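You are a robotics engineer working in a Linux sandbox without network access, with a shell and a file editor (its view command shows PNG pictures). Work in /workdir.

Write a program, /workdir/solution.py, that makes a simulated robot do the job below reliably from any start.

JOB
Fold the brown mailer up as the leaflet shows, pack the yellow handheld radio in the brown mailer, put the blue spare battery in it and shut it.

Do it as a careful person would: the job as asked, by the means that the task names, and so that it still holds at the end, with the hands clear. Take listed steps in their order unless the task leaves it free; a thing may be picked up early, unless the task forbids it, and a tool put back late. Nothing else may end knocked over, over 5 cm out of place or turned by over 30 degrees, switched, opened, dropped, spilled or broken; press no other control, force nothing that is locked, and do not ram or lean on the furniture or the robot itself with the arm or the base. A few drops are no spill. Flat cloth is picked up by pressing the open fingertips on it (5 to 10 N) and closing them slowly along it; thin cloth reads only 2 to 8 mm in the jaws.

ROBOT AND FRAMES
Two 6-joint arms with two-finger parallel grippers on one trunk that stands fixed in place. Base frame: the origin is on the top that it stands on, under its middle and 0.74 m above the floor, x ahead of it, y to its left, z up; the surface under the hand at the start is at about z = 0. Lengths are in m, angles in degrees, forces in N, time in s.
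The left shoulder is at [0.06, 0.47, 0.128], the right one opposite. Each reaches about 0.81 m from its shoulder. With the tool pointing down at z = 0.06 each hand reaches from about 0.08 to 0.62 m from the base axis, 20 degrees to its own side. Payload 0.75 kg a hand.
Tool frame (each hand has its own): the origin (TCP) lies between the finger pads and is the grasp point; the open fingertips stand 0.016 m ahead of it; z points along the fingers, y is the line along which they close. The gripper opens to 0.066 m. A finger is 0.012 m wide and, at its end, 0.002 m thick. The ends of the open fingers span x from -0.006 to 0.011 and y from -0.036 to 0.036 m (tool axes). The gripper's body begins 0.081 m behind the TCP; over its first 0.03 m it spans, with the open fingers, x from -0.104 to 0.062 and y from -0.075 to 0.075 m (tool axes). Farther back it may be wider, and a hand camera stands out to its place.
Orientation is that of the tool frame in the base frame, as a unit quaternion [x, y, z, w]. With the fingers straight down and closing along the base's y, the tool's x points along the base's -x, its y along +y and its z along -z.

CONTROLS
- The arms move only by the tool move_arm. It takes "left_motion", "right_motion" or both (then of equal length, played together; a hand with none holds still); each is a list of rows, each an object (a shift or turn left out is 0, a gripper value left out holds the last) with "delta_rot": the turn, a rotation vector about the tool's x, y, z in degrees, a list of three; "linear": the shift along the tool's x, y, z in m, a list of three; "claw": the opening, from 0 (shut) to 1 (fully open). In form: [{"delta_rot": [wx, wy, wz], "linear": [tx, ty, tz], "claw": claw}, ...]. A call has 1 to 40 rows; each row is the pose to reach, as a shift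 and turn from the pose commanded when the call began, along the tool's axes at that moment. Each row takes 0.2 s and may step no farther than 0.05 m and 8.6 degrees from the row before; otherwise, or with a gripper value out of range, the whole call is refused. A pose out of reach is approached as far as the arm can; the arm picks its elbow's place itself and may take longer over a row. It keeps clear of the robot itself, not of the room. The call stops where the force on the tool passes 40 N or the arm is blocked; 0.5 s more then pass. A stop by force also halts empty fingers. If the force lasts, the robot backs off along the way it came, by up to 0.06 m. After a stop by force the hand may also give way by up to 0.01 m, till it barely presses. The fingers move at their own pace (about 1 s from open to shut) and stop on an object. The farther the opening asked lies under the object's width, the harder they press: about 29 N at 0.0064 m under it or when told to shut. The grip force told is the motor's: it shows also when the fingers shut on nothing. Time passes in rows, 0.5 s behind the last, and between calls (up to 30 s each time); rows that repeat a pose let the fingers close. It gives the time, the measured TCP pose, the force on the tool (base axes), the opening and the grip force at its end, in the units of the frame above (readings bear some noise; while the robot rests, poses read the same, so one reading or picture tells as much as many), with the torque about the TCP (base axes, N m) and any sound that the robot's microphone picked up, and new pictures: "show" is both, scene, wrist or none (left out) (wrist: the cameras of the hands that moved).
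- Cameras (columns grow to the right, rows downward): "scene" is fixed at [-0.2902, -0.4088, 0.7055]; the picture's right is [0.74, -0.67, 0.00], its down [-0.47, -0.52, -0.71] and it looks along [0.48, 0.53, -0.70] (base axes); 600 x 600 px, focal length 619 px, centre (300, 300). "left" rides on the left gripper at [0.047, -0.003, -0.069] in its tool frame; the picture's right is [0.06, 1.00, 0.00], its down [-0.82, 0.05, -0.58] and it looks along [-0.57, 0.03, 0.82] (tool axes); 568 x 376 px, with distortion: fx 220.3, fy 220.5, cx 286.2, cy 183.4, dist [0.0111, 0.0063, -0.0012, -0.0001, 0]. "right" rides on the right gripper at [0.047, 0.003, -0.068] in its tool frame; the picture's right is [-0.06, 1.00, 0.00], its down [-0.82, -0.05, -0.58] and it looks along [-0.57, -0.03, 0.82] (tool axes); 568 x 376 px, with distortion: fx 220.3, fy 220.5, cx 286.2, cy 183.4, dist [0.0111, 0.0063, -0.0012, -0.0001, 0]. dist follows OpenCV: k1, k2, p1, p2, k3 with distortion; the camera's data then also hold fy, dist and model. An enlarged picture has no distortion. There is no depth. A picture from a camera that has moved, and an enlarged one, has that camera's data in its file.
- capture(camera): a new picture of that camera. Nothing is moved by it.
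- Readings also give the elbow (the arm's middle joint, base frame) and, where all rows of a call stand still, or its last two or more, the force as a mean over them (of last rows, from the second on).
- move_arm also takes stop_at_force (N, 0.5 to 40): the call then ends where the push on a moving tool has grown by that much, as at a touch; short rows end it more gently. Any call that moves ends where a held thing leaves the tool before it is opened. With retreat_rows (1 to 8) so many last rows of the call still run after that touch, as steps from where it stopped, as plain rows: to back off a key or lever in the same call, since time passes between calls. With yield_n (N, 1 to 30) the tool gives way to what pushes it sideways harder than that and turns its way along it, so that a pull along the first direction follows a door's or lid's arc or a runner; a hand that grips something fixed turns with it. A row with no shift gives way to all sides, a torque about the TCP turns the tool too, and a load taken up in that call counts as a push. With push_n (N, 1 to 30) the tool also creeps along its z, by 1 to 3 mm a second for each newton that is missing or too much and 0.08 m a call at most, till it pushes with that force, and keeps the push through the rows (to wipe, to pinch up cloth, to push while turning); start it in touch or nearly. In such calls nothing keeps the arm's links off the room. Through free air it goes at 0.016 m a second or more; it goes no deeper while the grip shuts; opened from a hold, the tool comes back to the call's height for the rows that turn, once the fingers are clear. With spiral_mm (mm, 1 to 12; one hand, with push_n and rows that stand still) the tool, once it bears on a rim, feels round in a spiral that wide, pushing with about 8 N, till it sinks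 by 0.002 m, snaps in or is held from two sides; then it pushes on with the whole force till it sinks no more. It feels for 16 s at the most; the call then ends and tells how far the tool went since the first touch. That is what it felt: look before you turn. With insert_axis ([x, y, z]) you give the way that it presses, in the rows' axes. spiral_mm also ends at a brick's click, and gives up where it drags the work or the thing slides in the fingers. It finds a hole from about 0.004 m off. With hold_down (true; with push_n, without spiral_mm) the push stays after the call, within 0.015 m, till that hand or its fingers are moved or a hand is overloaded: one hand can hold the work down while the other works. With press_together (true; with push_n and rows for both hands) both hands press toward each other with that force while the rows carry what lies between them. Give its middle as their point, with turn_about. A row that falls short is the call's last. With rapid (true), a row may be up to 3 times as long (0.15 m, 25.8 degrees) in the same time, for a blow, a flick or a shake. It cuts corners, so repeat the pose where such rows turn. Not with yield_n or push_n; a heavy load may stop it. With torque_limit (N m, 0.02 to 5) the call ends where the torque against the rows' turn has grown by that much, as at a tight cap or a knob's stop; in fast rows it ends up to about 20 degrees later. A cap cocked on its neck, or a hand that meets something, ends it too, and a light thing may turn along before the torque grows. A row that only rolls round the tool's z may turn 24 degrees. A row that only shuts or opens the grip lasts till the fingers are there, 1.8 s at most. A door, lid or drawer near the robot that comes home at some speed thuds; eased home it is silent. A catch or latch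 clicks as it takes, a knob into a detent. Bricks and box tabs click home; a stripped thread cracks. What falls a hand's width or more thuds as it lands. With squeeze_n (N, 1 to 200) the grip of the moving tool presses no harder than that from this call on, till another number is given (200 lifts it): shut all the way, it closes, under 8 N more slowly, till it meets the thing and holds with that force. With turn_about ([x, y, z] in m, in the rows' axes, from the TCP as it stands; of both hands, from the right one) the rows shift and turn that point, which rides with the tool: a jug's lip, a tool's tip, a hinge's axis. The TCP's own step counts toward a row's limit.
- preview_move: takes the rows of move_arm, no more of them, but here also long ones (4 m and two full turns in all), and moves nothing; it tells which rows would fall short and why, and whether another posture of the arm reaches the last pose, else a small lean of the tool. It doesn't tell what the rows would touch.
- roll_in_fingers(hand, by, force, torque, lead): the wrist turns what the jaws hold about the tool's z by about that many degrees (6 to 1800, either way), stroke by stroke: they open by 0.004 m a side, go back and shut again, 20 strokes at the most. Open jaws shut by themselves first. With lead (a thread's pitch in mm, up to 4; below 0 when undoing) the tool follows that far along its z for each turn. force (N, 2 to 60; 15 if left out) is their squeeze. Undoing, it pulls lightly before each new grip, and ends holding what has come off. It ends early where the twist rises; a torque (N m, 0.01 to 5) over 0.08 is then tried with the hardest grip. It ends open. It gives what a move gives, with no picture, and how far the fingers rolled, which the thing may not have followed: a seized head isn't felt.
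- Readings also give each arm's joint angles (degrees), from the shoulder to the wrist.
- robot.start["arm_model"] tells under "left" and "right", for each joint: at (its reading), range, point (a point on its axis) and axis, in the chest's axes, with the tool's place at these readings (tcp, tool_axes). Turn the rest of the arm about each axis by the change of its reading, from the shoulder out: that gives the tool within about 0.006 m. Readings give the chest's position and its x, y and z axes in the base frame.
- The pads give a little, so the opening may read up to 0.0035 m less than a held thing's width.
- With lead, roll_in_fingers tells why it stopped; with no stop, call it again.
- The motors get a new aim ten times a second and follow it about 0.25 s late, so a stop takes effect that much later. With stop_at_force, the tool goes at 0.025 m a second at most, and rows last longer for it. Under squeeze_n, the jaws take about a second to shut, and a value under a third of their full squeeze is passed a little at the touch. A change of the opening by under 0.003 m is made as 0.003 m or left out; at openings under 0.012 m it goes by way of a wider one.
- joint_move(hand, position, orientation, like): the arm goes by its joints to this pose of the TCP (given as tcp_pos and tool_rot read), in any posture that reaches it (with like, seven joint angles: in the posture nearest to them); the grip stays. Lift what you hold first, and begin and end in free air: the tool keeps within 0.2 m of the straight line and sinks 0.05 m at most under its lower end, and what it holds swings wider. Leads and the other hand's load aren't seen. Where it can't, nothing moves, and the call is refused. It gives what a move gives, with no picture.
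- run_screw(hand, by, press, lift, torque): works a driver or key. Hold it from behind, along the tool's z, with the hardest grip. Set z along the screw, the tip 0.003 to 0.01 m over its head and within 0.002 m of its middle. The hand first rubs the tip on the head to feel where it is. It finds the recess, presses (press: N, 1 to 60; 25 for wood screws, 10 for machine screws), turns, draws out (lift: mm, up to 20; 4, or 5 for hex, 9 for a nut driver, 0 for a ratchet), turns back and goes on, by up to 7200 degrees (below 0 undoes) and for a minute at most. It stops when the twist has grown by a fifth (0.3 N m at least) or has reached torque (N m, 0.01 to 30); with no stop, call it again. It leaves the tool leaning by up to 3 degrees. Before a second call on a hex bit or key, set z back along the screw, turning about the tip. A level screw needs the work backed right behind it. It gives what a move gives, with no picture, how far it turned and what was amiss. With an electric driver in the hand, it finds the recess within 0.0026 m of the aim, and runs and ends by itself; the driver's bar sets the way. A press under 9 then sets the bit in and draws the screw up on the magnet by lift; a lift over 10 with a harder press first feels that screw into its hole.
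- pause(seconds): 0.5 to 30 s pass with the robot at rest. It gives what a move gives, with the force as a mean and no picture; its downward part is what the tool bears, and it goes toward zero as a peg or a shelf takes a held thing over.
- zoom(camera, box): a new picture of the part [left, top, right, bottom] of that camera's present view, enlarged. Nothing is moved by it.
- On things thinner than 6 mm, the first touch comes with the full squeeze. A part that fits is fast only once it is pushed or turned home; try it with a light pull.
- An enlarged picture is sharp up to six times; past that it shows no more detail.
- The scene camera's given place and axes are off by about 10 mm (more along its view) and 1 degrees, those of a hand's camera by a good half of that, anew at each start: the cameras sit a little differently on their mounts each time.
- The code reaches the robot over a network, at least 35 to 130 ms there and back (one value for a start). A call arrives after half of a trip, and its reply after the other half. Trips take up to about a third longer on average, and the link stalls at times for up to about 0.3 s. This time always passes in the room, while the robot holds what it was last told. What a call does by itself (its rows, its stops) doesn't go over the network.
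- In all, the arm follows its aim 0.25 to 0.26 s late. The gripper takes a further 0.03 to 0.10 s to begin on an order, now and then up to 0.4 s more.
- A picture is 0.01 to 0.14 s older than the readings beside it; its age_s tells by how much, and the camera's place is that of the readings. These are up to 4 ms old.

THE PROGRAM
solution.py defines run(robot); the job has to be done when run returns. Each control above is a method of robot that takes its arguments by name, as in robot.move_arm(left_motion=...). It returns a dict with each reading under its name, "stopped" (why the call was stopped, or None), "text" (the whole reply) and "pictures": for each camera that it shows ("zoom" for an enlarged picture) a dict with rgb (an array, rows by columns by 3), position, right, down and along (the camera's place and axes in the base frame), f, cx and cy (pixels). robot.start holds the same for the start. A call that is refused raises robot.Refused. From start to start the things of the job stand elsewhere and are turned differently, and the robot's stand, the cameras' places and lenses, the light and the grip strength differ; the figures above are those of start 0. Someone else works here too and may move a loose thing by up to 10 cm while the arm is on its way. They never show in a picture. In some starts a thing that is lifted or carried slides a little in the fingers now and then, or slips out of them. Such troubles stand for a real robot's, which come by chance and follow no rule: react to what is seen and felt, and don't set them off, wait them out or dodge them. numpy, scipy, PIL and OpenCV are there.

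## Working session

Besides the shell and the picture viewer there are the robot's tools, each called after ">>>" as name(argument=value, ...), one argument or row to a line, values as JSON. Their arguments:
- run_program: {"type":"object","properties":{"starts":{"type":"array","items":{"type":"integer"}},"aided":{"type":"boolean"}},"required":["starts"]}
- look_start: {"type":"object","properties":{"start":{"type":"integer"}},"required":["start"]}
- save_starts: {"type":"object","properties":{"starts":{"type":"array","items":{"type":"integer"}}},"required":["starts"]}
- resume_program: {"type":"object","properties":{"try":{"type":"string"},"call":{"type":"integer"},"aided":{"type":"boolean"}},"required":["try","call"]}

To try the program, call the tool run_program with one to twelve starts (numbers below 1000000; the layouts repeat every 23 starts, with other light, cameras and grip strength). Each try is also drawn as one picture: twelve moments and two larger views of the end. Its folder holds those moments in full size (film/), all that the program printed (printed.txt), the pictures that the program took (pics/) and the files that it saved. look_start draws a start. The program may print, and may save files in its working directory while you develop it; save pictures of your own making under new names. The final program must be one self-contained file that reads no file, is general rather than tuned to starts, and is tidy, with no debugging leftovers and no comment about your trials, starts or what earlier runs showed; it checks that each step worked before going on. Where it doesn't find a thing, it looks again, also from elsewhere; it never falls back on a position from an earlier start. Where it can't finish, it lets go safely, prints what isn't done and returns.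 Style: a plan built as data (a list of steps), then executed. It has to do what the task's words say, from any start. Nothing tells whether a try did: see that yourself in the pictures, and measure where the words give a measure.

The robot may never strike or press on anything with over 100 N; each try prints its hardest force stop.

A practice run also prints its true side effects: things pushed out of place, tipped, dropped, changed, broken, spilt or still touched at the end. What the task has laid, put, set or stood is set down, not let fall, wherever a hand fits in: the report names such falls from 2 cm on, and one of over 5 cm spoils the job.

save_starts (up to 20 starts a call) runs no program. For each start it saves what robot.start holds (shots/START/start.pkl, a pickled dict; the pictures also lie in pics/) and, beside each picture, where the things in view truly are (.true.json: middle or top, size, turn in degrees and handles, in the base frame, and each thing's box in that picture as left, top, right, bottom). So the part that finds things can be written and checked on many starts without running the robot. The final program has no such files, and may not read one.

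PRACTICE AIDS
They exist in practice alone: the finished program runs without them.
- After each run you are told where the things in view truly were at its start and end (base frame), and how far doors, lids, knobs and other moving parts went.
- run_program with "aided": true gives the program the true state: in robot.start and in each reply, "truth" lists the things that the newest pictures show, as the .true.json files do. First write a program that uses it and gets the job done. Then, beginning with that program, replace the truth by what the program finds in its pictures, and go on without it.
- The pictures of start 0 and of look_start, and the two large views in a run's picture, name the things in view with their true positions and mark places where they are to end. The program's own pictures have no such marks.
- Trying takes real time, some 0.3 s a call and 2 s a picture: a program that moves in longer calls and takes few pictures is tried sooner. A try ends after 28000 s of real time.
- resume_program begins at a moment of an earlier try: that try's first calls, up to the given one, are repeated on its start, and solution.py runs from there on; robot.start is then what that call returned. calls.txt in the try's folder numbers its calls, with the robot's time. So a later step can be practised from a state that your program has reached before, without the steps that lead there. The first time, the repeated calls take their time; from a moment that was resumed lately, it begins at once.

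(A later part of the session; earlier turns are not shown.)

```bash
cd /workdir && awk '/^== 4 /,/^== 11 /' runs/052_start3/log.txt | cut -c1-220 | head -175
```

```text
== 4 raise the back wall call 67 t 116 > 
68 slide<bring l[-43,19,25]e[3,0,0]F[3,-4,7]w2 > mai[172,175,2,-17,0] front=99
69 lean_front<raise_back l[-54,24,25]e[3,-1,-1]F[3,-4,7]w2 > mai[169,183,2,-14,0] front=84
70 release<raise_back l[-63,25,106]e[2,0,-4]F[0,1,-3]w23 > front=82
71 bear_down<raise_back~ l[34,39,20]e[0,-1,2]F[0,-1,1]w7 > 
72 bear_down<raise_back l[36,39,6]e[-2,-1,2]F[-2,0,17]w7 > 
73 bear_down<raise_back l[36,39,6]e[-2,-1,0]F[0,-2,12]w6 > 
74 hold_lid<raise_back~ r[226,-117,110]e[1,-1,2]F[0,1,1]w66 > 
76 LOOK hold_lid<raise_back [165. 180. -15.]->[168. 181. -15.] front=84 back=1 lid=36 tuck=3 87:209/450:553 > 
77 hold_lid<raise_back r[159,-42,49]e[0,0,-2]F[3,5,0]w2 > lid=49
78 steer_back<raise_back r[90,-42,122]e[-4,0,2]F[7,-1,1]w2 > back=79 mai[169,185,2,-15,0] lid=-14
79 steer_back<raise_back r[129,-41,102]e[-3,1,1]F[-1,-4,1]w2 > back=49 lid=8
80 release<take l[17,38,88]e[2,0,-1]F[0,1,-3]w7 > back=45 mai[166,185,2,-14,1] lid=11
81 take<hold_front~ l[-66,83,126]e[0,-1,1]F[0,-4,2]w33 > 
83 LOOK take<hold_front [168. 181. -15.]->[165. 183. -14.] front=81 back=45 lid=9 80:211/356:556 OUTLINE+1556 > 
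84 take<hold_front l[-66,69,78]e[1,2,0]F[1,0,2]w33 > 
85 take<hold_front l[-59,50,30]e[-1,0,-2]F[2,-2,1]w2 > 
86 lean_front<hold_front l[-57,50,30]e[-1,0,-2]F[-3,4,10]w2 > back=43 front=87
87 steer_back<raise_back r[47,-42,89]e[-4,0,1]F[3,4,9]w2 l[-57,51,30]e[-1,1,-2]F[-2,1,9]w2 > back=138 Lbe=-3 lid=-94 Rbe=-3
89 steer_back<raise_back r[110,-42,107]e[-6,0,1]F[-3,-7,1]w2 l[-56,51,30]e[-1,1,-2]F[1,1,7]w2 > back=78 Lbe=-1 lid=-36 Rbe=-1
90 release<raise_back r[165,-94,146]e[1,3,-4]F[2,6,-1]w23 > back=73 lid=-47
91 raise_back~ r[128,-219,169]e[-2,1,-1]F[1,4,1]w0 > 
93 LOOK run<_run_code [165. 183. -14.]->[165. 184. -14.] front=87 back=72 lid=-48 155:414/378:555 OUTLINE+6201 > 
== 5 fold the right front ear in call 93 t 161 > back=73 bat[76,-250,19,-90,0] mai[166,186,2,-14,0] front=88 Lbe=-1 Lfe=-1 lid=-47 Rbe=-1 Rfe=-1 tuck=1 rad[177,-247,21,-83,0]
94 slide<bring l[-56,52,30]e[-1,2,-2]F[-2,8,14]w2 > mai[216,143,2,0,0]
95 fold_front_ear~ r[-78,-160,111]e[-1,-1,-2]F[0,0,1]w0 > 
97 LOOK fold_front_ear [215. 138.   0.]->[214. 139.   0.] front=85 back=71 lid=-47 Rfe=-2 100:133/328:556 OUTLINE+647 > 
98 fold_front_ear r[-77,-145,72]e[1,-1,1]F[1,0,3]w0 > 
99 fold_front_ear r[-32,-59,26]e[-4,1,3]F[0,-6,1]w0 > Rfe=167
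101 fold_front_ear r[-21,-133,95]e[0,-2,-3]F[0,2,-1]w0 > Rfe=96
103 LOOK run<_run_code [214. 139.   0.]->[216. 139.   1.] front=85 back=72 lid=-48 Rfe=93 158:219/313:549 > 
== 6 fold the right back ear in call 103 t 179 > 
104 slide<bring l[-57,49,30]e[-1,0,-2]F[-3,2,12]w2 > back=71 mai[219,130,2,-15,0]
105 take<fold_back_ear~ r[91,-179,109]e[-1,1,-1]F[3,4,-1]w30 > 
107 LOOK take<fold_back_ear [220. 128. -15.]->[218. 128. -15.] front=86 back=71 lid=-48 Rbe=-3 117:404/326:536 > 
108 take<fold_back_ear r[82,-152,74]e[0,-1,3]F[-1,-3,1]w30 > 
109 take<fold_back_ear r[68,-120,36]e[1,2,3]F[-1,-6,3]w2 > Rbe=-4
110 fold_back_ear r[25,-87,42]e[2,0,3]F[0,-9,-1]w6 > back=74 Rbe=86
111 fold_back_ear r[37,-56,39]e[-7,0,2]F[-3,-10,-1]w3 > back=77 mai[219,128,3,-18,2] lid=-49 Rbe=149
113 fold_back_ear r[27,-86,42]e[-3,1,-1]F[0,6,0]w2 > back=73 mai[222,129,2,-16,0] Rbe=90
114 release<fold_back_ear r[49,-85,120]e[-1,2,-5]F[0,-2,-2]w23 > Rbe=87
116 LOOK run<_run_code [218. 128. -15.]->[220. 127. -16.] front=87 back=71 lid=-44 Rbe=82 99:180/282:534 > 
== 7 fold the left front ear in call 116 t 207 > 
117 release<retire l[-60,80,110]e[1,1,-2]F[-1,0,-3]w23 > front=82
118 retire<hold_front~ l[-39,144,171]e[2,0,1]F[0,-1,-2]w66 r[41,-144,168]e[0,0,-2]F[1,6,0]w66 > 
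119 take<hold_front~ r[-60,-82,125]e[1,2,-1]F[0,-4,0]w33 > 
122 LOOK take<hold_front [220. 127. -16.]->[220. 128. -16.] front=80 back=72 lid=-47 262:374/94:249/350:544 > 
123 take<hold_front r[-67,-65,80]e[1,2,2]F[2,-6,0]w33 > 
124 take<hold_front r[-59,-49,35]e[0,1,3]F[2,-5,0]w2 > front=80
125 lean_front<hold_front r[-58,-48,34]e[-2,2,2]F[-2,5,12]w2 > front=85
126 fold_front_ear~ l[-77,160,115]e[0,0,2]F[3,-1,2]w0 > 
128 LOOK fold_front_ear [220. 128. -16.]->[219. 129. -16.] front=83 back=70 lid=-47 Lfe=-1 126:155/302:541 OUTLINE+809 > 
129 fold_front_ear l[-77,144,71]e[1,0,1]F[1,0,1]w0 > 
130 fold_front_ear l[-32,60,23]e[2,4,0]F[5,2,2]w0 > mai[220,131,2,-15,0] Lfe=150
132 fold_front_ear l[-23,132,97]e[-2,1,-3]F[-1,0,-3]w0 > Lfe=86
134 LOOK run<_run_code [219. 129. -16.]->[218. 130. -15.] front=64 back=71 lid=-48 Lfe=91 97:216/247:503 OUTLINE+2424 > 
== 8 fold the left back ear in call 134 t 235 > 
135 take<fold_back_ear~ l[94,178,110]e[-1,-2,1]F[-5,0,0]w30 > 
137 LOOK take<fold_back_ear [218. 130. -15.]->[218. 129. -15.] front=86 back=72 lid=-49 Lbe=-4 85:365/340:527 > 
138 take<fold_back_ear l[82,148,74]e[0,-2,4]F[0,0,1]w30 > 
139 take<fold_back_ear l[68,121,34]e[1,0,1]F[2,1,6]w2 > back=70 Lbe=-4
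140 fold_back_ear l[25,90,39]e[1,2,0]F[-2,4,-1]w6 > back=77 Lbe=84
141 fold_back_ear l[40,57,35]e[-4,2,-1]F[-5,6,0]w3 > mai[220,133,2,-13,0] Lbe=148
143 fold_back_ear l[29,87,44]e[-1,-1,1]F[-4,2,-1]w2 > back=71 mai[222,131,3,-14,1] Lbe=90
144 release<fold_back_ear l[50,88,124]e[1,1,-1]F[0,0,-2]w23 > Lbe=86
146 LOOK run<_run_code [218. 129. -15.]->[221. 129. -15.] front=88 back=69 lid=-49 Lbe=90 111:186/330:522 OUTLINE+2275 > 
== 9 lift the right side call 146 t 261 > back=70 bat[76,-250,19,-90,0] mai[222,131,2,-14,0] front=85 Lbe=86 Lfe=86 lid=-50 Rbe=87 Rfe=96 tuck=1 rad[177,-247,21,-83,0]
147 slide<bring r[-60,-49,34]e[-2,1,2]F[0,-6,14]w2 > mai[219,138,2,-11,0]
148 release<retire r[-63,-79,104]e[1,-1,-8]F[0,3,-2]w23 > front=83
149 retire<lift_side~ l[-26,148,171]e[0,1,1]F[2,-2,2]w66 r[28,-149,164]e[2,-1,-6]F[-1,2,-2]w65 > 
152 LOOK lift_side [220. 138. -10.]->[218. 136. -11.] front=80 back=69 lid=-49 282:399/237:392/396:538 > 
153 bear_down<lift_side~ l[1,44,20]e[1,1,2]F[1,0,2]w0 > 
154 bear_down<lift_side l[1,43,5]e[1,1,2]F[-1,3,18]w0 > 
155 bear_down<lift_side l[1,43,5]e[1,1,0]F[2,1,14]w0 > 
156 approach<crack~ r[-1,-234,10]e[-1,1,-2]F[1,1,2]w65 > 
159 crack<lift_side r[1,-215,8]e[1,10,7]F[0,-2,0]w65 l[0,43,5]e[0,1,0]F[0,4,13]w0 > 
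160 crack<lift_side r[0,-200,57]e[0,2,3]F[1,-4,-1]w65 > 
161 lift_side r[2,-218,13]e[2,2,9]F[0,-4,1]w65 > 
162 lift_side r[3,-101,124]e[3,0,2]F[0,-7,-2]w65 > 
163 lift_side r[0,-212,126]e[0,-1,1]F[1,6,1]w65 > 
164 release<lift_side l[-2,38,89]e[-2,-1,-1]F[-1,0,-3]w0 > 
167 LOOK run<_run_code [220. 146. -11.]->[218. 136. -11.] front=80 back=70 lid=-50 Router=0 Rtop=0 103:185/170:251/385:545 > 
## Trouble with the step 'lift the right side': it is not seen to have worked.
170 withdraw<recover l[0,54,157]e[2,0,-1]F[0,1,-3]w23 > 
171 withdraw<recover r[0,-195,200]e[-1,0,-3]F[-1,0,-3]w65 > 
172 withdraw<recover~ l[0,57,224]e[1,2,0]F[-3,4,-3]w23 > 
173 withdraw<recover~ r[3,-208,226]e[2,-1,2]F[0,-5,-3]w65 > 
174 recover~ l[-24,94,237]e[1,0,2]F[3,-3,3]w66 r[17,-122,237]e[-2,0,2]F[-1,-5,-2]w65 > 
177 LOOK recover [218. 136. -11.]->[218. 136. -11.] front=80 back=69 lid=-49 215:358/253:404/408:537 > 
178 retire<recover~ l[-28,146,172]e[1,-1,2]F[2,-2,1]w66 r[28,-148,169]e[-1,-1,-1]F[0,1,2]w65 > 
181 LOOK run<_run_code [218. 136. -11.]->[217. 136. -11.] front=80 back=69 lid=-49 Router=0 Rtop=-0 276:399/244:393/394:542 > 
182 retire<lift_side~ l[-29,147,172]e[0,0,2]F[3,-1,2]w66 r[28,-148,169]e[-1,-1,-1]F[0,3,2]w65 > 
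185 LOOK lift_side [217. 136. -11.]->[217. 136. -11.] front=80 back=69 lid=-49 275:396/247:392/394:542 > 
186 bear_down<lift_side~ l[-1,43,21]e[-1,-1,3]F[0,0,2]w0 > 
187 bear_down<lift_side l[-1,42,5]e[-1,0,2]F[0,3,17]w0 > 
188 bear_down<lift_side l[-1,42,5]e[-1,0,0]F[1,2,16]w0 > 
189 approach<crack~ r[1,-238,13]e[1,-3,1]F[0,2,1]w65 > 
192 crack<lift_side r[-1,-224,2]e[-1,2,1]F[1,-13,1]w66 l[-1,42,5]e[-1,0,0]F[-1,4,14]w0 > 
193 crack<lift_side r[-1,-199,55]e[-1,2,1]F[-1,-9,4]w66 > Rinner=42 Rtop=13
194 lift_side r[-1,-218,9]e[-1,2,4]F[0,-5,0]w66 > Rinner=16 Rtop=0
195 lift_side r[0,-100,117]e[0,1,-4]F[0,-7,0]w65 > Rinner=36 Router=66 Rtop=11
196 lift_side r[1,-209,122]e[1,2,-2]F[0,5,0]w65 > Rinner=17 Router=28 Rtop=1
197 release<lift_side l[-2,47,91]e[-2,-1,1]F[-1,-1,-4]w0 > 
200 LOOK run<_run_code [218. 138. -11.]->[218. 138. -11.] front=80 back=70 lid=-50 Router=27 Rtop=14 107:185/182:252/375:541 OUTLINE+644 > 
== 10 roll the right side over and lock it call 200 t 331 > 
201 take<stand_back~ l[48,87,133]e[-1,-1,0]F[-2,2,-1]w30 > 
204 LOOK take<stand_back [218. 138. -11.]->[218. 137. -11.] front=80 back=66 lid=-22 Lbe=80 115:174/196:255/363:533 OUTLINE+1208 > 
205 take<stand_back l[48,89,84]e[2,2,-1]F[1,-1,2]w30 > 
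206 take<stand_back l[39,88,34]e[3,1,-1]F[2,0,6]w2 > mai[219,141,2,-11,0] Lbe=91
207 stand_back<roll_side l[31,89,30]e[2,1,0]F[4,-3,2]w2 > back=82
208 roll_side<lock_side r[-2,-222,53]e[-2,0,2]F[0,-1,1]w0 > Lbe=89
209 roll_side<lock_side r[1,-80,87]e[1,1,2]F[0,-6,2]w0 > mai[215,144,2,-12,0] Lbe=92 Rbe=90 Rinner=23 Router=90 Rtop=5
210 stand_back<roll_side l[25,89,26]e[2,1,1]F[3,-1,6]w2 > back=92
211 roll_side<lock_side r[-1,-74,84]e[-1,2,3]F[1,5,7]w28 > Rinner=38 Rtop=14
212 roll_side<lock_side r[-1,-70,72]e[-1,1,-3]F[0,-5,8]w32 > Rinner=35 Router=88 Rtop=61
213 roll_side<lock_side r[0,-65,64]e[0,-1,-4]F[1,-5,7]w36 > Rinner=46 Rtop=74
214 roll_side<lock_side r[1,-53,37]e[1,-1,1]F[0,-5,2]w43 > Rfe=92 Rinner=72
215 roll_side<lock_side r[1,-62,16]e[1,0,4]F[0,-6,1]w32 > Rfe=89 Rinner=90
216 roll_side<lock_side r[1,-84,14]e[1,4,4]F[2,9,2]w8 > Rinner=111 Router=90 Rtop=69
217 roll_side<lock_side r[1,-85,5]e[1,2,0]F[1,1,18]w9 > mai[213,141,2,-11,0] Lbe=90 Rinner=107 Rtop=73
218 roll_side<lock_side r[1,-85,91]e[1,2,-4]F[0,1,-2]w26 > mai[216,137,2,-9,0] Lbe=88 Rbe=87 Rinner=62 Router=52 Rtop=41
219 release<retire l[4,88,107]e[0,1,-1]F[0,2,-2]w23 > back=73 Lbe=86
220 retire<roll_side~ l[-30,147,171]e[-1,-1,1]F[2,-1,0]w66 > 
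221 lock_side~ r[1,-86,77]e[1,0,-1]F[1,5,1]w52 > Rinner=70 Router=48 Rtop=44
224 lock_side r[0,-84,74]e[0,2,5]F[0,6,21]w52 > Rbe=89 Rinner=73 Router=50
225 lock_side r[0,-84,74]e[0,2,5]F[0,-5,25]w52 > Rbe=91 Rtop=42
226 lock_side r[0,-86,93]e[0,0,-2]F[0,2,-2]w52 > Rbe=87 Rinner=62
227 retire<lock_side~ r[33,-158,167]e[2,0,-3]F[1,6,1]w66 > 
230 LOOK locked [218. 137. -11.]->[214. 135.  -9.] front=80 back=72 lid=-50 Router=50 Rtop=40 Rinner=89 238:401/243:392/335:485 OUTLINE+6331 > 
## Trouble with the step 'roll the right side over and lock it': it is not seen to have worked.
233 withdraw<recover l[-23,167,239]e[0,2,0]F[-1,-1,-3]w66 > 
234 withdraw<recover r[29,-169,231]e[-3,2,-4]F[0,0,-2]w66 > 
235 withdraw<recover~ l[-24,170,223]e[0,2,-1]F[-2,2,-3]w66 > 
236 withdraw<recover~ r[27,-209,224]e[3,2,0]F[2,5,2]w66 > 
237 recover~ l[-19,95,235]e[1,0,0]F[2,-2,3]w66 r[16,-123,237]e[3,-1,2]F[0,-4,-1]w66 > 
240 LOOK recover [214. 135.  -9.]->[215. 136.  -9.] front=80 back=73 lid=-49 255:403/223:370/363:499 > 
241 retire<recover~ l[-22,149,172]e[0,0,2]F[3,-2,1]w66 r[22,-148,172]e[0,0,2]F[-1,0,1]w66 > 
244 LOOK locked [215. 136.  -9.]->[214. 135.  -9.] front=80 back=72 lid=-49 Router=50 Rtop=42 Rinner=81 237:401/251:387/348:498 > 
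245 take<stand_back~ l[43,89,134]e[0,1,1]F[-2,4,-2]w30 > 
248 LOOK take<stand_back [214. 135.  -9.]->[215. 135.  -9.] front=80 back=72 lid=-50 Lbe=80 107:240/259:387/369:504 > 
249 take<stand_back l[41,87,85]e[3,-1,2]F[0,0,2]w30 > 
250 take<stand_back l[33,86,34]e[1,-1,1]F[0,0,6]w2 > Lbe=90
251 stand_back<roll_side l[30,86,31]e[1,-1,1]F[3,-3,2]w2 > back=81
252 roll_side<lock_side r[1,-222,53]e[1,0,2]F[-1,-1,2]w0 > 
253 roll_side<lock_side r[1,-81,85]e[1,1,1]F[0,-5,-1]w0 > 
254 stand_back<roll_side l[25,87,26]e[1,-1,1]F[2,-4,5]w2 > back=92 Rinner=64 Router=52
255 roll_side<lock_side r[-1,-75,82]e[-1,2,1]F[0,3,6]w27 > Rfe=79 Rinner=74 Router=36 Rtop=48
256 roll_side<lock_side r[-1,-65,85]e[-1,6,9]F[-1,-5,16]w31 > Rfe=97 Router=42
257 roll_side<lock_side r[-1,-60,86]e[-1,5,17]F[-2,-12,21]w34 > Rbe=90 Rfe=100
258 roll_side<lock_side r[-1,-45,82]e[-1,7,45]F[-4,-22,32]w44 > mai[217,139,2,-8,0] Rbe=102 Rfe=105 Router=44
   !! 259 ['stopped in row 3 (right hand): the force on the tool passed its limit at 40 N (the readings are from after the stop); the commanded pose is now the me']
259 roll_side<lock_side r[0,-47,78]e[0,15,66]F[1,5,4]w40 > mai[219,143,2,-8,0] Rfe=103
## Trouble with the step 'roll the right side over and lock it': a move was stopped: stopped in row 3 (right hand): the force on the tool passed its limit at 40 N (the readings are from after the stop); the commanded pos
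262 withdraw<recover l[12,94,92]e[2,2,-2]F[0,1,-3]w23 > back=87 Lbe=86 Rbe=91 Rfe=100
263 withdraw<recover r[-3,-82,138]e[-2,-1,-3]F[1,1,-2]w40 > back=73 Rbe=87 Rfe=96 Rinner=62 Rtop=41
264 withdraw<recover~ l[8,92,223]e[1,0,-1]F[-2,1,-1]w23 > 
265 withdraw<recover~ r[-16,-204,224]e[-1,1,0]F[1,5,2]w40 > 
266 recover~ l[-19,96,236]e[1,1,1]F[2,-3,2]w66 r[14,-122,237]e[1,0,2]F[0,-3,-1]w66 > 
269 LOOK recover [215. 135.  -9.]->[218. 142.  -8.] front=81 back=73 lid=-49 166:349/194:389/293:491 > 
270 retire<recover~ l[-21,147,170]e[0,-1,0]F[2,-3,2]w66 r[21,-149,172]e[-1,0,2]F[0,1,1]w66 > 
273 LOOK locked [218. 142.  -8.]->[218. 141.  -8.] front=81 back=73 lid=-50 Router=44 Rtop=34 Rinner=71 220:363/252:381/356:504 OUTLINE+9099 > 
274 take<stand_back~ l[43,89,132]e[1,2,0]F[-3,4,-1]w30 > 
277 LOOK take<stand_back [218. 141.  -8.]->[218. 142.  -8.] front=80 back=73 lid=-50 Lbe=80 106:237/273:436/364:502 > 
278 take<stand_back l[39,89,85]e[1,2,2]F[0,0,2]w30 > 
279 take<stand_back l[32,87,33]e[-1,0,-1]F[1,-1,4]w2 > Lbe=90
280 stand_back<roll_side l[28,87,30]e[0,0,-1]F[3,-2,1]w2 > back=80
281 roll_side<lock_side r[1,-223,53]e[1,-1,2]F[0,-1,1]w0 > 
282 roll_side<lock_side r[1,-82,84]e[1,0,0]F[-1,-6,0]w0 > Rinner=65 Router=47
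283 stand_back<roll_side l[24,88,24]e[0,0,-1]F[3,-3,2]w2 > back=91 mai[221,144,2,-7,0]
284 roll_side<lock_side r[-2,-77,79]e[-2,0,-2]F[1,3,7]w27 > Rfe=94 Rinner=75 Router=38 Rtop=48
285 roll_side<lock_side r[-2,-70,81]e[-2,0,6]F[-2,-16,18]w32 > Rbe=89 Rfe=99 Rinner=68 Rtop=55
286 roll_side<lock_side r[-1,-64,83]e[-1,1,14]F[-3,-16,21]w35 > mai[221,147,2,-7,0] Rbe=95 Rfe=101 Rinner=65 Router=40 Rtop=58
287 roll_side<lock_side r[-1,-48,79]e[-1,4,42]F[-3,-25,31]w44 > mai[223,150,2,-8,0] Lbe=92 Rbe=108 Rfe=106 Rinner=59 Rtop=64
   !! 288 ['stopped in row 2 (right hand): the force on the tool passed its limit at 40 N (the readings are from after the stop); the commanded pose is now the me']
288 roll_side<lock_side r[-1,-53,76]e[-1,9,64]F[0,2,5]w40 > Rbe=116 Rinner=66 Router=42 Rtop=56
```

```bash
cd /workdir && awk '/^== 9 /,/^== 13 /' runs/052_start18/log.txt | cut -c1-200; head -5 runs/052_start18/calls.txt | cut -c1-300; ls runs/052_start18 | head -40
```

```text
== 9 lift the right side call 196 t 323 > back=70 bat[229,-187,19,179,0] mai[211,130,2,-15,0] front=86 Lbe=86 Lfe=86 lid=-50 Rbe=87 Rfe=96 tuck=1 rad[232,-287,21,-174,0]
197 slide<bring r[-60,-48,36]e[-1,1,4]F[-1,-4,15]w2 > mai[208,139,2,-12,0]
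198 release<retire r[-65,-77,109]e[0,1,-3]F[-1,6,0]w23 > front=83
199 retire<lift_side~ l[-27,147,169]e[-1,-1,-1]F[2,-3,1]w65 r[25,-146,168]e[-1,1,-2]F[2,4,0]w66 > 
202 LOOK lift_side [220. 138. -10.]->[218. 137. -11.] front=81 back=69 lid=-50 251:383/250:396/247:437 > 
203 bear_down<lift_side~ l[1,44,17]e[1,0,-2]F[0,0,1]w0 > 
204 bear_down<lift_side l[0,43,4]e[0,1,1]F[-1,2,15]w0 > 
205 bear_down<lift_side l[0,44,4]e[0,2,0]F[1,2,18]w0 > 
206 approach<crack~ r[-1,-236,14]e[-1,-1,2]F[1,1,2]w66 > 
209 crack<lift_side r[1,-223,2]e[1,3,1]F[0,-12,1]w66 l[0,44,4]e[0,2,0]F[1,4,14]w0 > 
210 crack<lift_side r[0,-201,53]e[0,1,-1]F[0,-10,3]w66 > Rinner=37 Rtop=15
211 lift_side r[2,-219,7]e[2,1,3]F[-1,-6,1]w66 > Rinner=14 Rtop=0
212 lift_side r[2,-104,119]e[2,-3,-2]F[0,-7,-1]w66 > Rinner=27 Router=69 Rtop=9
213 lift_side r[2,-209,122]e[2,2,-2]F[0,6,1]w66 > Rinner=15 Router=30 Rtop=1
214 release<lift_side l[-1,48,88]e[-1,1,-1]F[-1,0,-2]w0 > 
217 LOOK run<_run_code [219. 140. -11.]->[218. 139. -11.] front=81 back=69 lid=-49 Router=29 Rtop=12 123:207/207:266/280:479 > 
== 10 roll the right side over and lock it call 217 t 352 > 
218 take<stand_back~ l[50,87,134]e[0,-1,1]F[-3,3,-1]w30 > 
221 LOOK take<stand_back [218. 139. -11.]->[218. 138. -11.] front=81 back=69 lid=-51 Lbe=80 141:279/216:267/221:420 > 
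222 take<stand_back l[42,89,88]e[0,1,4]F[2,0,1]w30 > 
223 take<stand_back l[35,87,34]e[0,0,-1]F[1,0,5]w2 > Lbe=89
224 stand_back<roll_side l[29,87,29]e[0,0,-1]F[3,-2,3]w2 > back=80
225 roll_side<lock_side r[0,-223,51]e[0,-1,0]F[0,-1,2]w0 > 
226 roll_side<lock_side r[5,-82,83]e[5,-1,-1]F[0,-8,2]w0 > mai[207,141,2,-12,0] Rbe=95 Rinner=19 Router=91 Rtop=6
227 stand_back<roll_side l[25,89,25]e[1,1,0]F[3,-1,2]w2 > back=91 Lbe=91 Rbe=92
228 roll_side<lock_side r[0,-74,81]e[0,3,0]F[-1,3,8]w28 > mai[206,145,2,-14,0] Lbe=93 Rinner=32 Rtop=18
229 roll_side<lock_side r[1,-70,70]e[1,1,-6]F[0,-3,6]w32 > Rbe=89 Rinner=30 Router=88 Rtop=72
230 roll_side<lock_side r[1,-64,65]e[1,1,-4]F[-1,-5,9]w36 > Rfe=100 Rinner=33 Router=90 Rtop=80
231 roll_side<lock_side r[2,-53,34]e[2,-1,-3]F[0,-5,2]w43 > Rfe=92 Rinner=60 Rtop=89
232 roll_side<lock_side r[4,-60,15]e[4,2,4]F[1,-5,2]w32 > Rfe=90 Rinner=75
233 roll_side<lock_side r[4,-83,15]e[4,5,5]F[1,11,3]w8 > mai[205,142,2,-13,0] Lbe=91 Rinner=110 Rtop=70
   !! 234 ['heard: click, click']
234 roll_side<lock_side r[5,-85,4]e[5,3,-1]F[1,8,20]w9 > front=88 Rinner=99 Rtop=82
235 roll_side<lock_side r[4,-90,87]e[4,-2,-8]F[0,0,-2]w26 > Rtop=80
236 release<retire l[6,89,108]e[2,2,0]F[0,1,-3]w23 > Lbe=86
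237 retire<roll_side~ l[-29,147,172]e[1,0,2]F[1,-3,2]w66 > 
238 lock_side~ r[2,-86,83]e[2,0,5]F[-1,1,2]w53 > 
240 lock_side r[0,-86,69]e[0,0,0]F[0,-4,20]w53 > Rinner=94 Rtop=85
241 lock_side r[-4,-86,90]e[-4,-1,-5]F[0,-2,-3]w53 > mai[204,140,2,-13,0]
242 retire<lock_side~ r[34,-166,167]e[0,2,-3]F[1,6,2]w66 > 
245 LOOK locked [218. 138. -11.]->[214. 138. -12.] front=86 back=91 lid=-50 Router=90 Rtop=84 Rinner=95 185:293/216:357/309:458 > 
== 11 lift the left side call 245 t 396 > 
246 take<hold_side~ r[-1,-88,138]e[-1,0,3]F[0,-10,-3]w33 > 
249 LOOK take<hold_side [214. 138. -12.]->[213. 138. -12.] lid=-49 184:315/84:146/287:452 > 
250 take<hold_side r[0,-90,85]e[0,-2,0]F[0,6,1]w33 > 
251 take<hold_side r[0,-88,38]e[0,0,3]F[1,0,4]w9 > mai[203,137,2,-12,0]
252 hold_side<lift_side r[0,-88,38]e[0,0,3]F[0,4,15]w9 > 
253 slide<lift_side r[-1,-81,38]e[-1,6,3]F[3,7,10]w9 > mai[211,21,3,12,1]
254 retire<lift_side~ l[31,169,168]e[-4,0,-2]F[0,4,-2]w66 > 
256 LOOK lift_side [225.  15.  12.]->[221.  18.  12.] lid=-49 116:341/168:367 > 
257 approach<crack~ l[0,236,13]e[0,0,1]F[0,0,2]w66 > 
258 crack<lift_side l[-1,221,3]e[-1,-5,2]F[-2,10,1]w66 r[1,-89,38]e[-2,2,3]F[0,-1,10]w9 > mai[211,15,2,13,0] Louter=3
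259 crack<lift_side l[-1,201,53]e[-1,-1,-1]F[-1,6,1]w66 > mai[212,13,2,13,0] Linner=15 Louter=5 Ltop=30
260 lift_side l[0,220,4]e[0,0,-1]F[-1,6,0]w66 > Linner=1 Louter=0 Ltop=10
261 lift_side l[0,103,120]e[0,2,-2]F[-1,6,-2]w66 > Linner=8 Louter=71 Ltop=22
262 lift_side l[0,211,126]e[0,0,1]F[0,-3,1]w66 > Linner=2 Ltop=11
264 LOOK run<_run_code [222.  13.  12.]->[222.  14.  13.] lid=-48 Louter=32 Ltop=11 127:227/130:367 > 
== 12 roll the left side over and lock it call 264 t 423 > 
265 hold_side<roll_side r[0,-87,38]e[0,1,3]F[1,2,12]w9 > 
266 roll_side<lock_side l[2,222,51]e[2,0,0]F[0,-1,2]w0 > Louter=31
267 roll_side<lock_side l[-1,84,83]e[-1,2,-2]F[0,7,1]w0 > Lbe=90 Lfe=90 Linner=4 Louter=90 Ltop=19
268 roll_side<lock_side l[-1,78,78]e[-1,1,-3]F[-1,0,6]w27 > Linner=10 Ltop=45
269 roll_side<lock_side l[-1,74,69]e[-1,3,-7]F[-1,4,5]w32 > Ltop=86
270 roll_side<lock_side l[0,68,62]e[0,3,-6]F[0,5,5]w35 > Linner=12 Ltop=99
271 roll_side<lock_side l[3,55,35]e[3,3,-2]F[0,3,2]w43 > Linner=43
272 roll_side<lock_side l[2,61,14]e[2,-1,2]F[0,3,2]w32 > Linner=61
273 roll_side<lock_side l[3,85,14]e[3,-2,4]F[1,-7,4]w8 > Linner=111 Ltop=70
   !! 274 ['heard: click, click']
274 roll_side<lock_side l[3,86,12]e[3,-2,7]F[1,-1,26]w8 > Linner=98 Ltop=82
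275 roll_side<lock_side l[2,89,96]e[2,1,1]F[0,0,-2]w27 > Linner=96
276 release<retire r[0,-89,116]e[0,-1,-4]F[-1,0,-2]w23 > 
277 retire<roll_side~ r[-33,-145,169]e[0,1,-1]F[4,4,2]w66 > 
278 lock_side~ l[3,85,81]e[3,-1,3]F[0,-1,2]w53 > 
280 lock_side l[-1,86,69]e[-1,0,0]F[0,0,22]w53 > Linner=94 Ltop=86
281 lock_side l[-3,88,92]e[-3,3,-3]F[0,0,-2]w53 > mai[212,15,2,13,0]
282 retire<lock_side~ l[38,168,171]e[-1,-1,1]F[-1,-3,2]w66 > 
285 LOOK locked [222.  14.  13.]->[221.  13.  14.] lid=-50 Louter=90 Ltop=85 Linner=95 133:318/185:315/140:364 > 
== 13 fold the left wing in call 285 t 455 > back=91 bat[229,-187,19,179,0] mai[212,15,2,13,0] front=89 Lbe=90 Lfe=90 Linner=93 Louter=90 Ltop=86 lid=-50 Rbe=90 Rfe=90 Rinner=95 Router=90 Rtop=84 tuck
1 1.7 s joint_move
2 3.3 s joint_move
3 3.4 s capture
4 6.6 s move_arm
5 6.7 s capture
calls.txt
ck_0.pkl
ck_1.pkl
ck_10.pkl
ck_11.pkl
ck_12.pkl
ck_13.pkl
ck_14.pkl
ck_15.pkl
ck_16.pkl
ck_17.pkl
ck_18.pkl
ck_19.pkl
ck_2.pkl
ck_20.pkl
ck_3.pkl
ck_4.pkl
ck_5.pkl
ck_6.pkl
ck_7.pkl
ck_8.pkl
ck_9.pkl
film
film.png
log.txt
looks.pkl
pics
printed.txt
solution.py
```

```bash
cd /workdir && ls runs | tr '\n' ' '; ls start0 start0/pics; ls tmp | head -80 | tr '\n' ' '
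```

```text
002_start1 004_start1 005_start7 006_start21 007_start14 008_start10 008_start14 008_start21 009_start21 010_start14 011_start14 012_start14 013_start14 014_start14 015_start14 016_start14 017_start14 018_start14 019_start14 020_start14 021_start14 022_start14 023_start14 024_start14 025_start14 026_start14 027_start14 028_start14 029_start14 030_start14 031_start14 032_start14 033_start14 034_start14 035_start14 036_start14 037_start14 038_start1 038_start14 038_start21 038_start7 039_start14 040_start14 041_start14 042_start14 043_start14 044_start14 045_start14 046_start14 047_start14 048_start14 049_start14 050_start14 051_start14 052_start0 052_start18 052_start21 052_start3 start0:
pics

start0/pics:
000_left.json
000_left.png
000_right.json
000_right.png
000_scene.json
000_scene.png
a.png c406.png c409.png c410.png c412.png c415.png c418.png c422.png c424.png c425.png c434.png leaf.png loc.pkl m0.png m1.png m2.png m3.png p.py p1.py p2.py p3.py src_v1 
```

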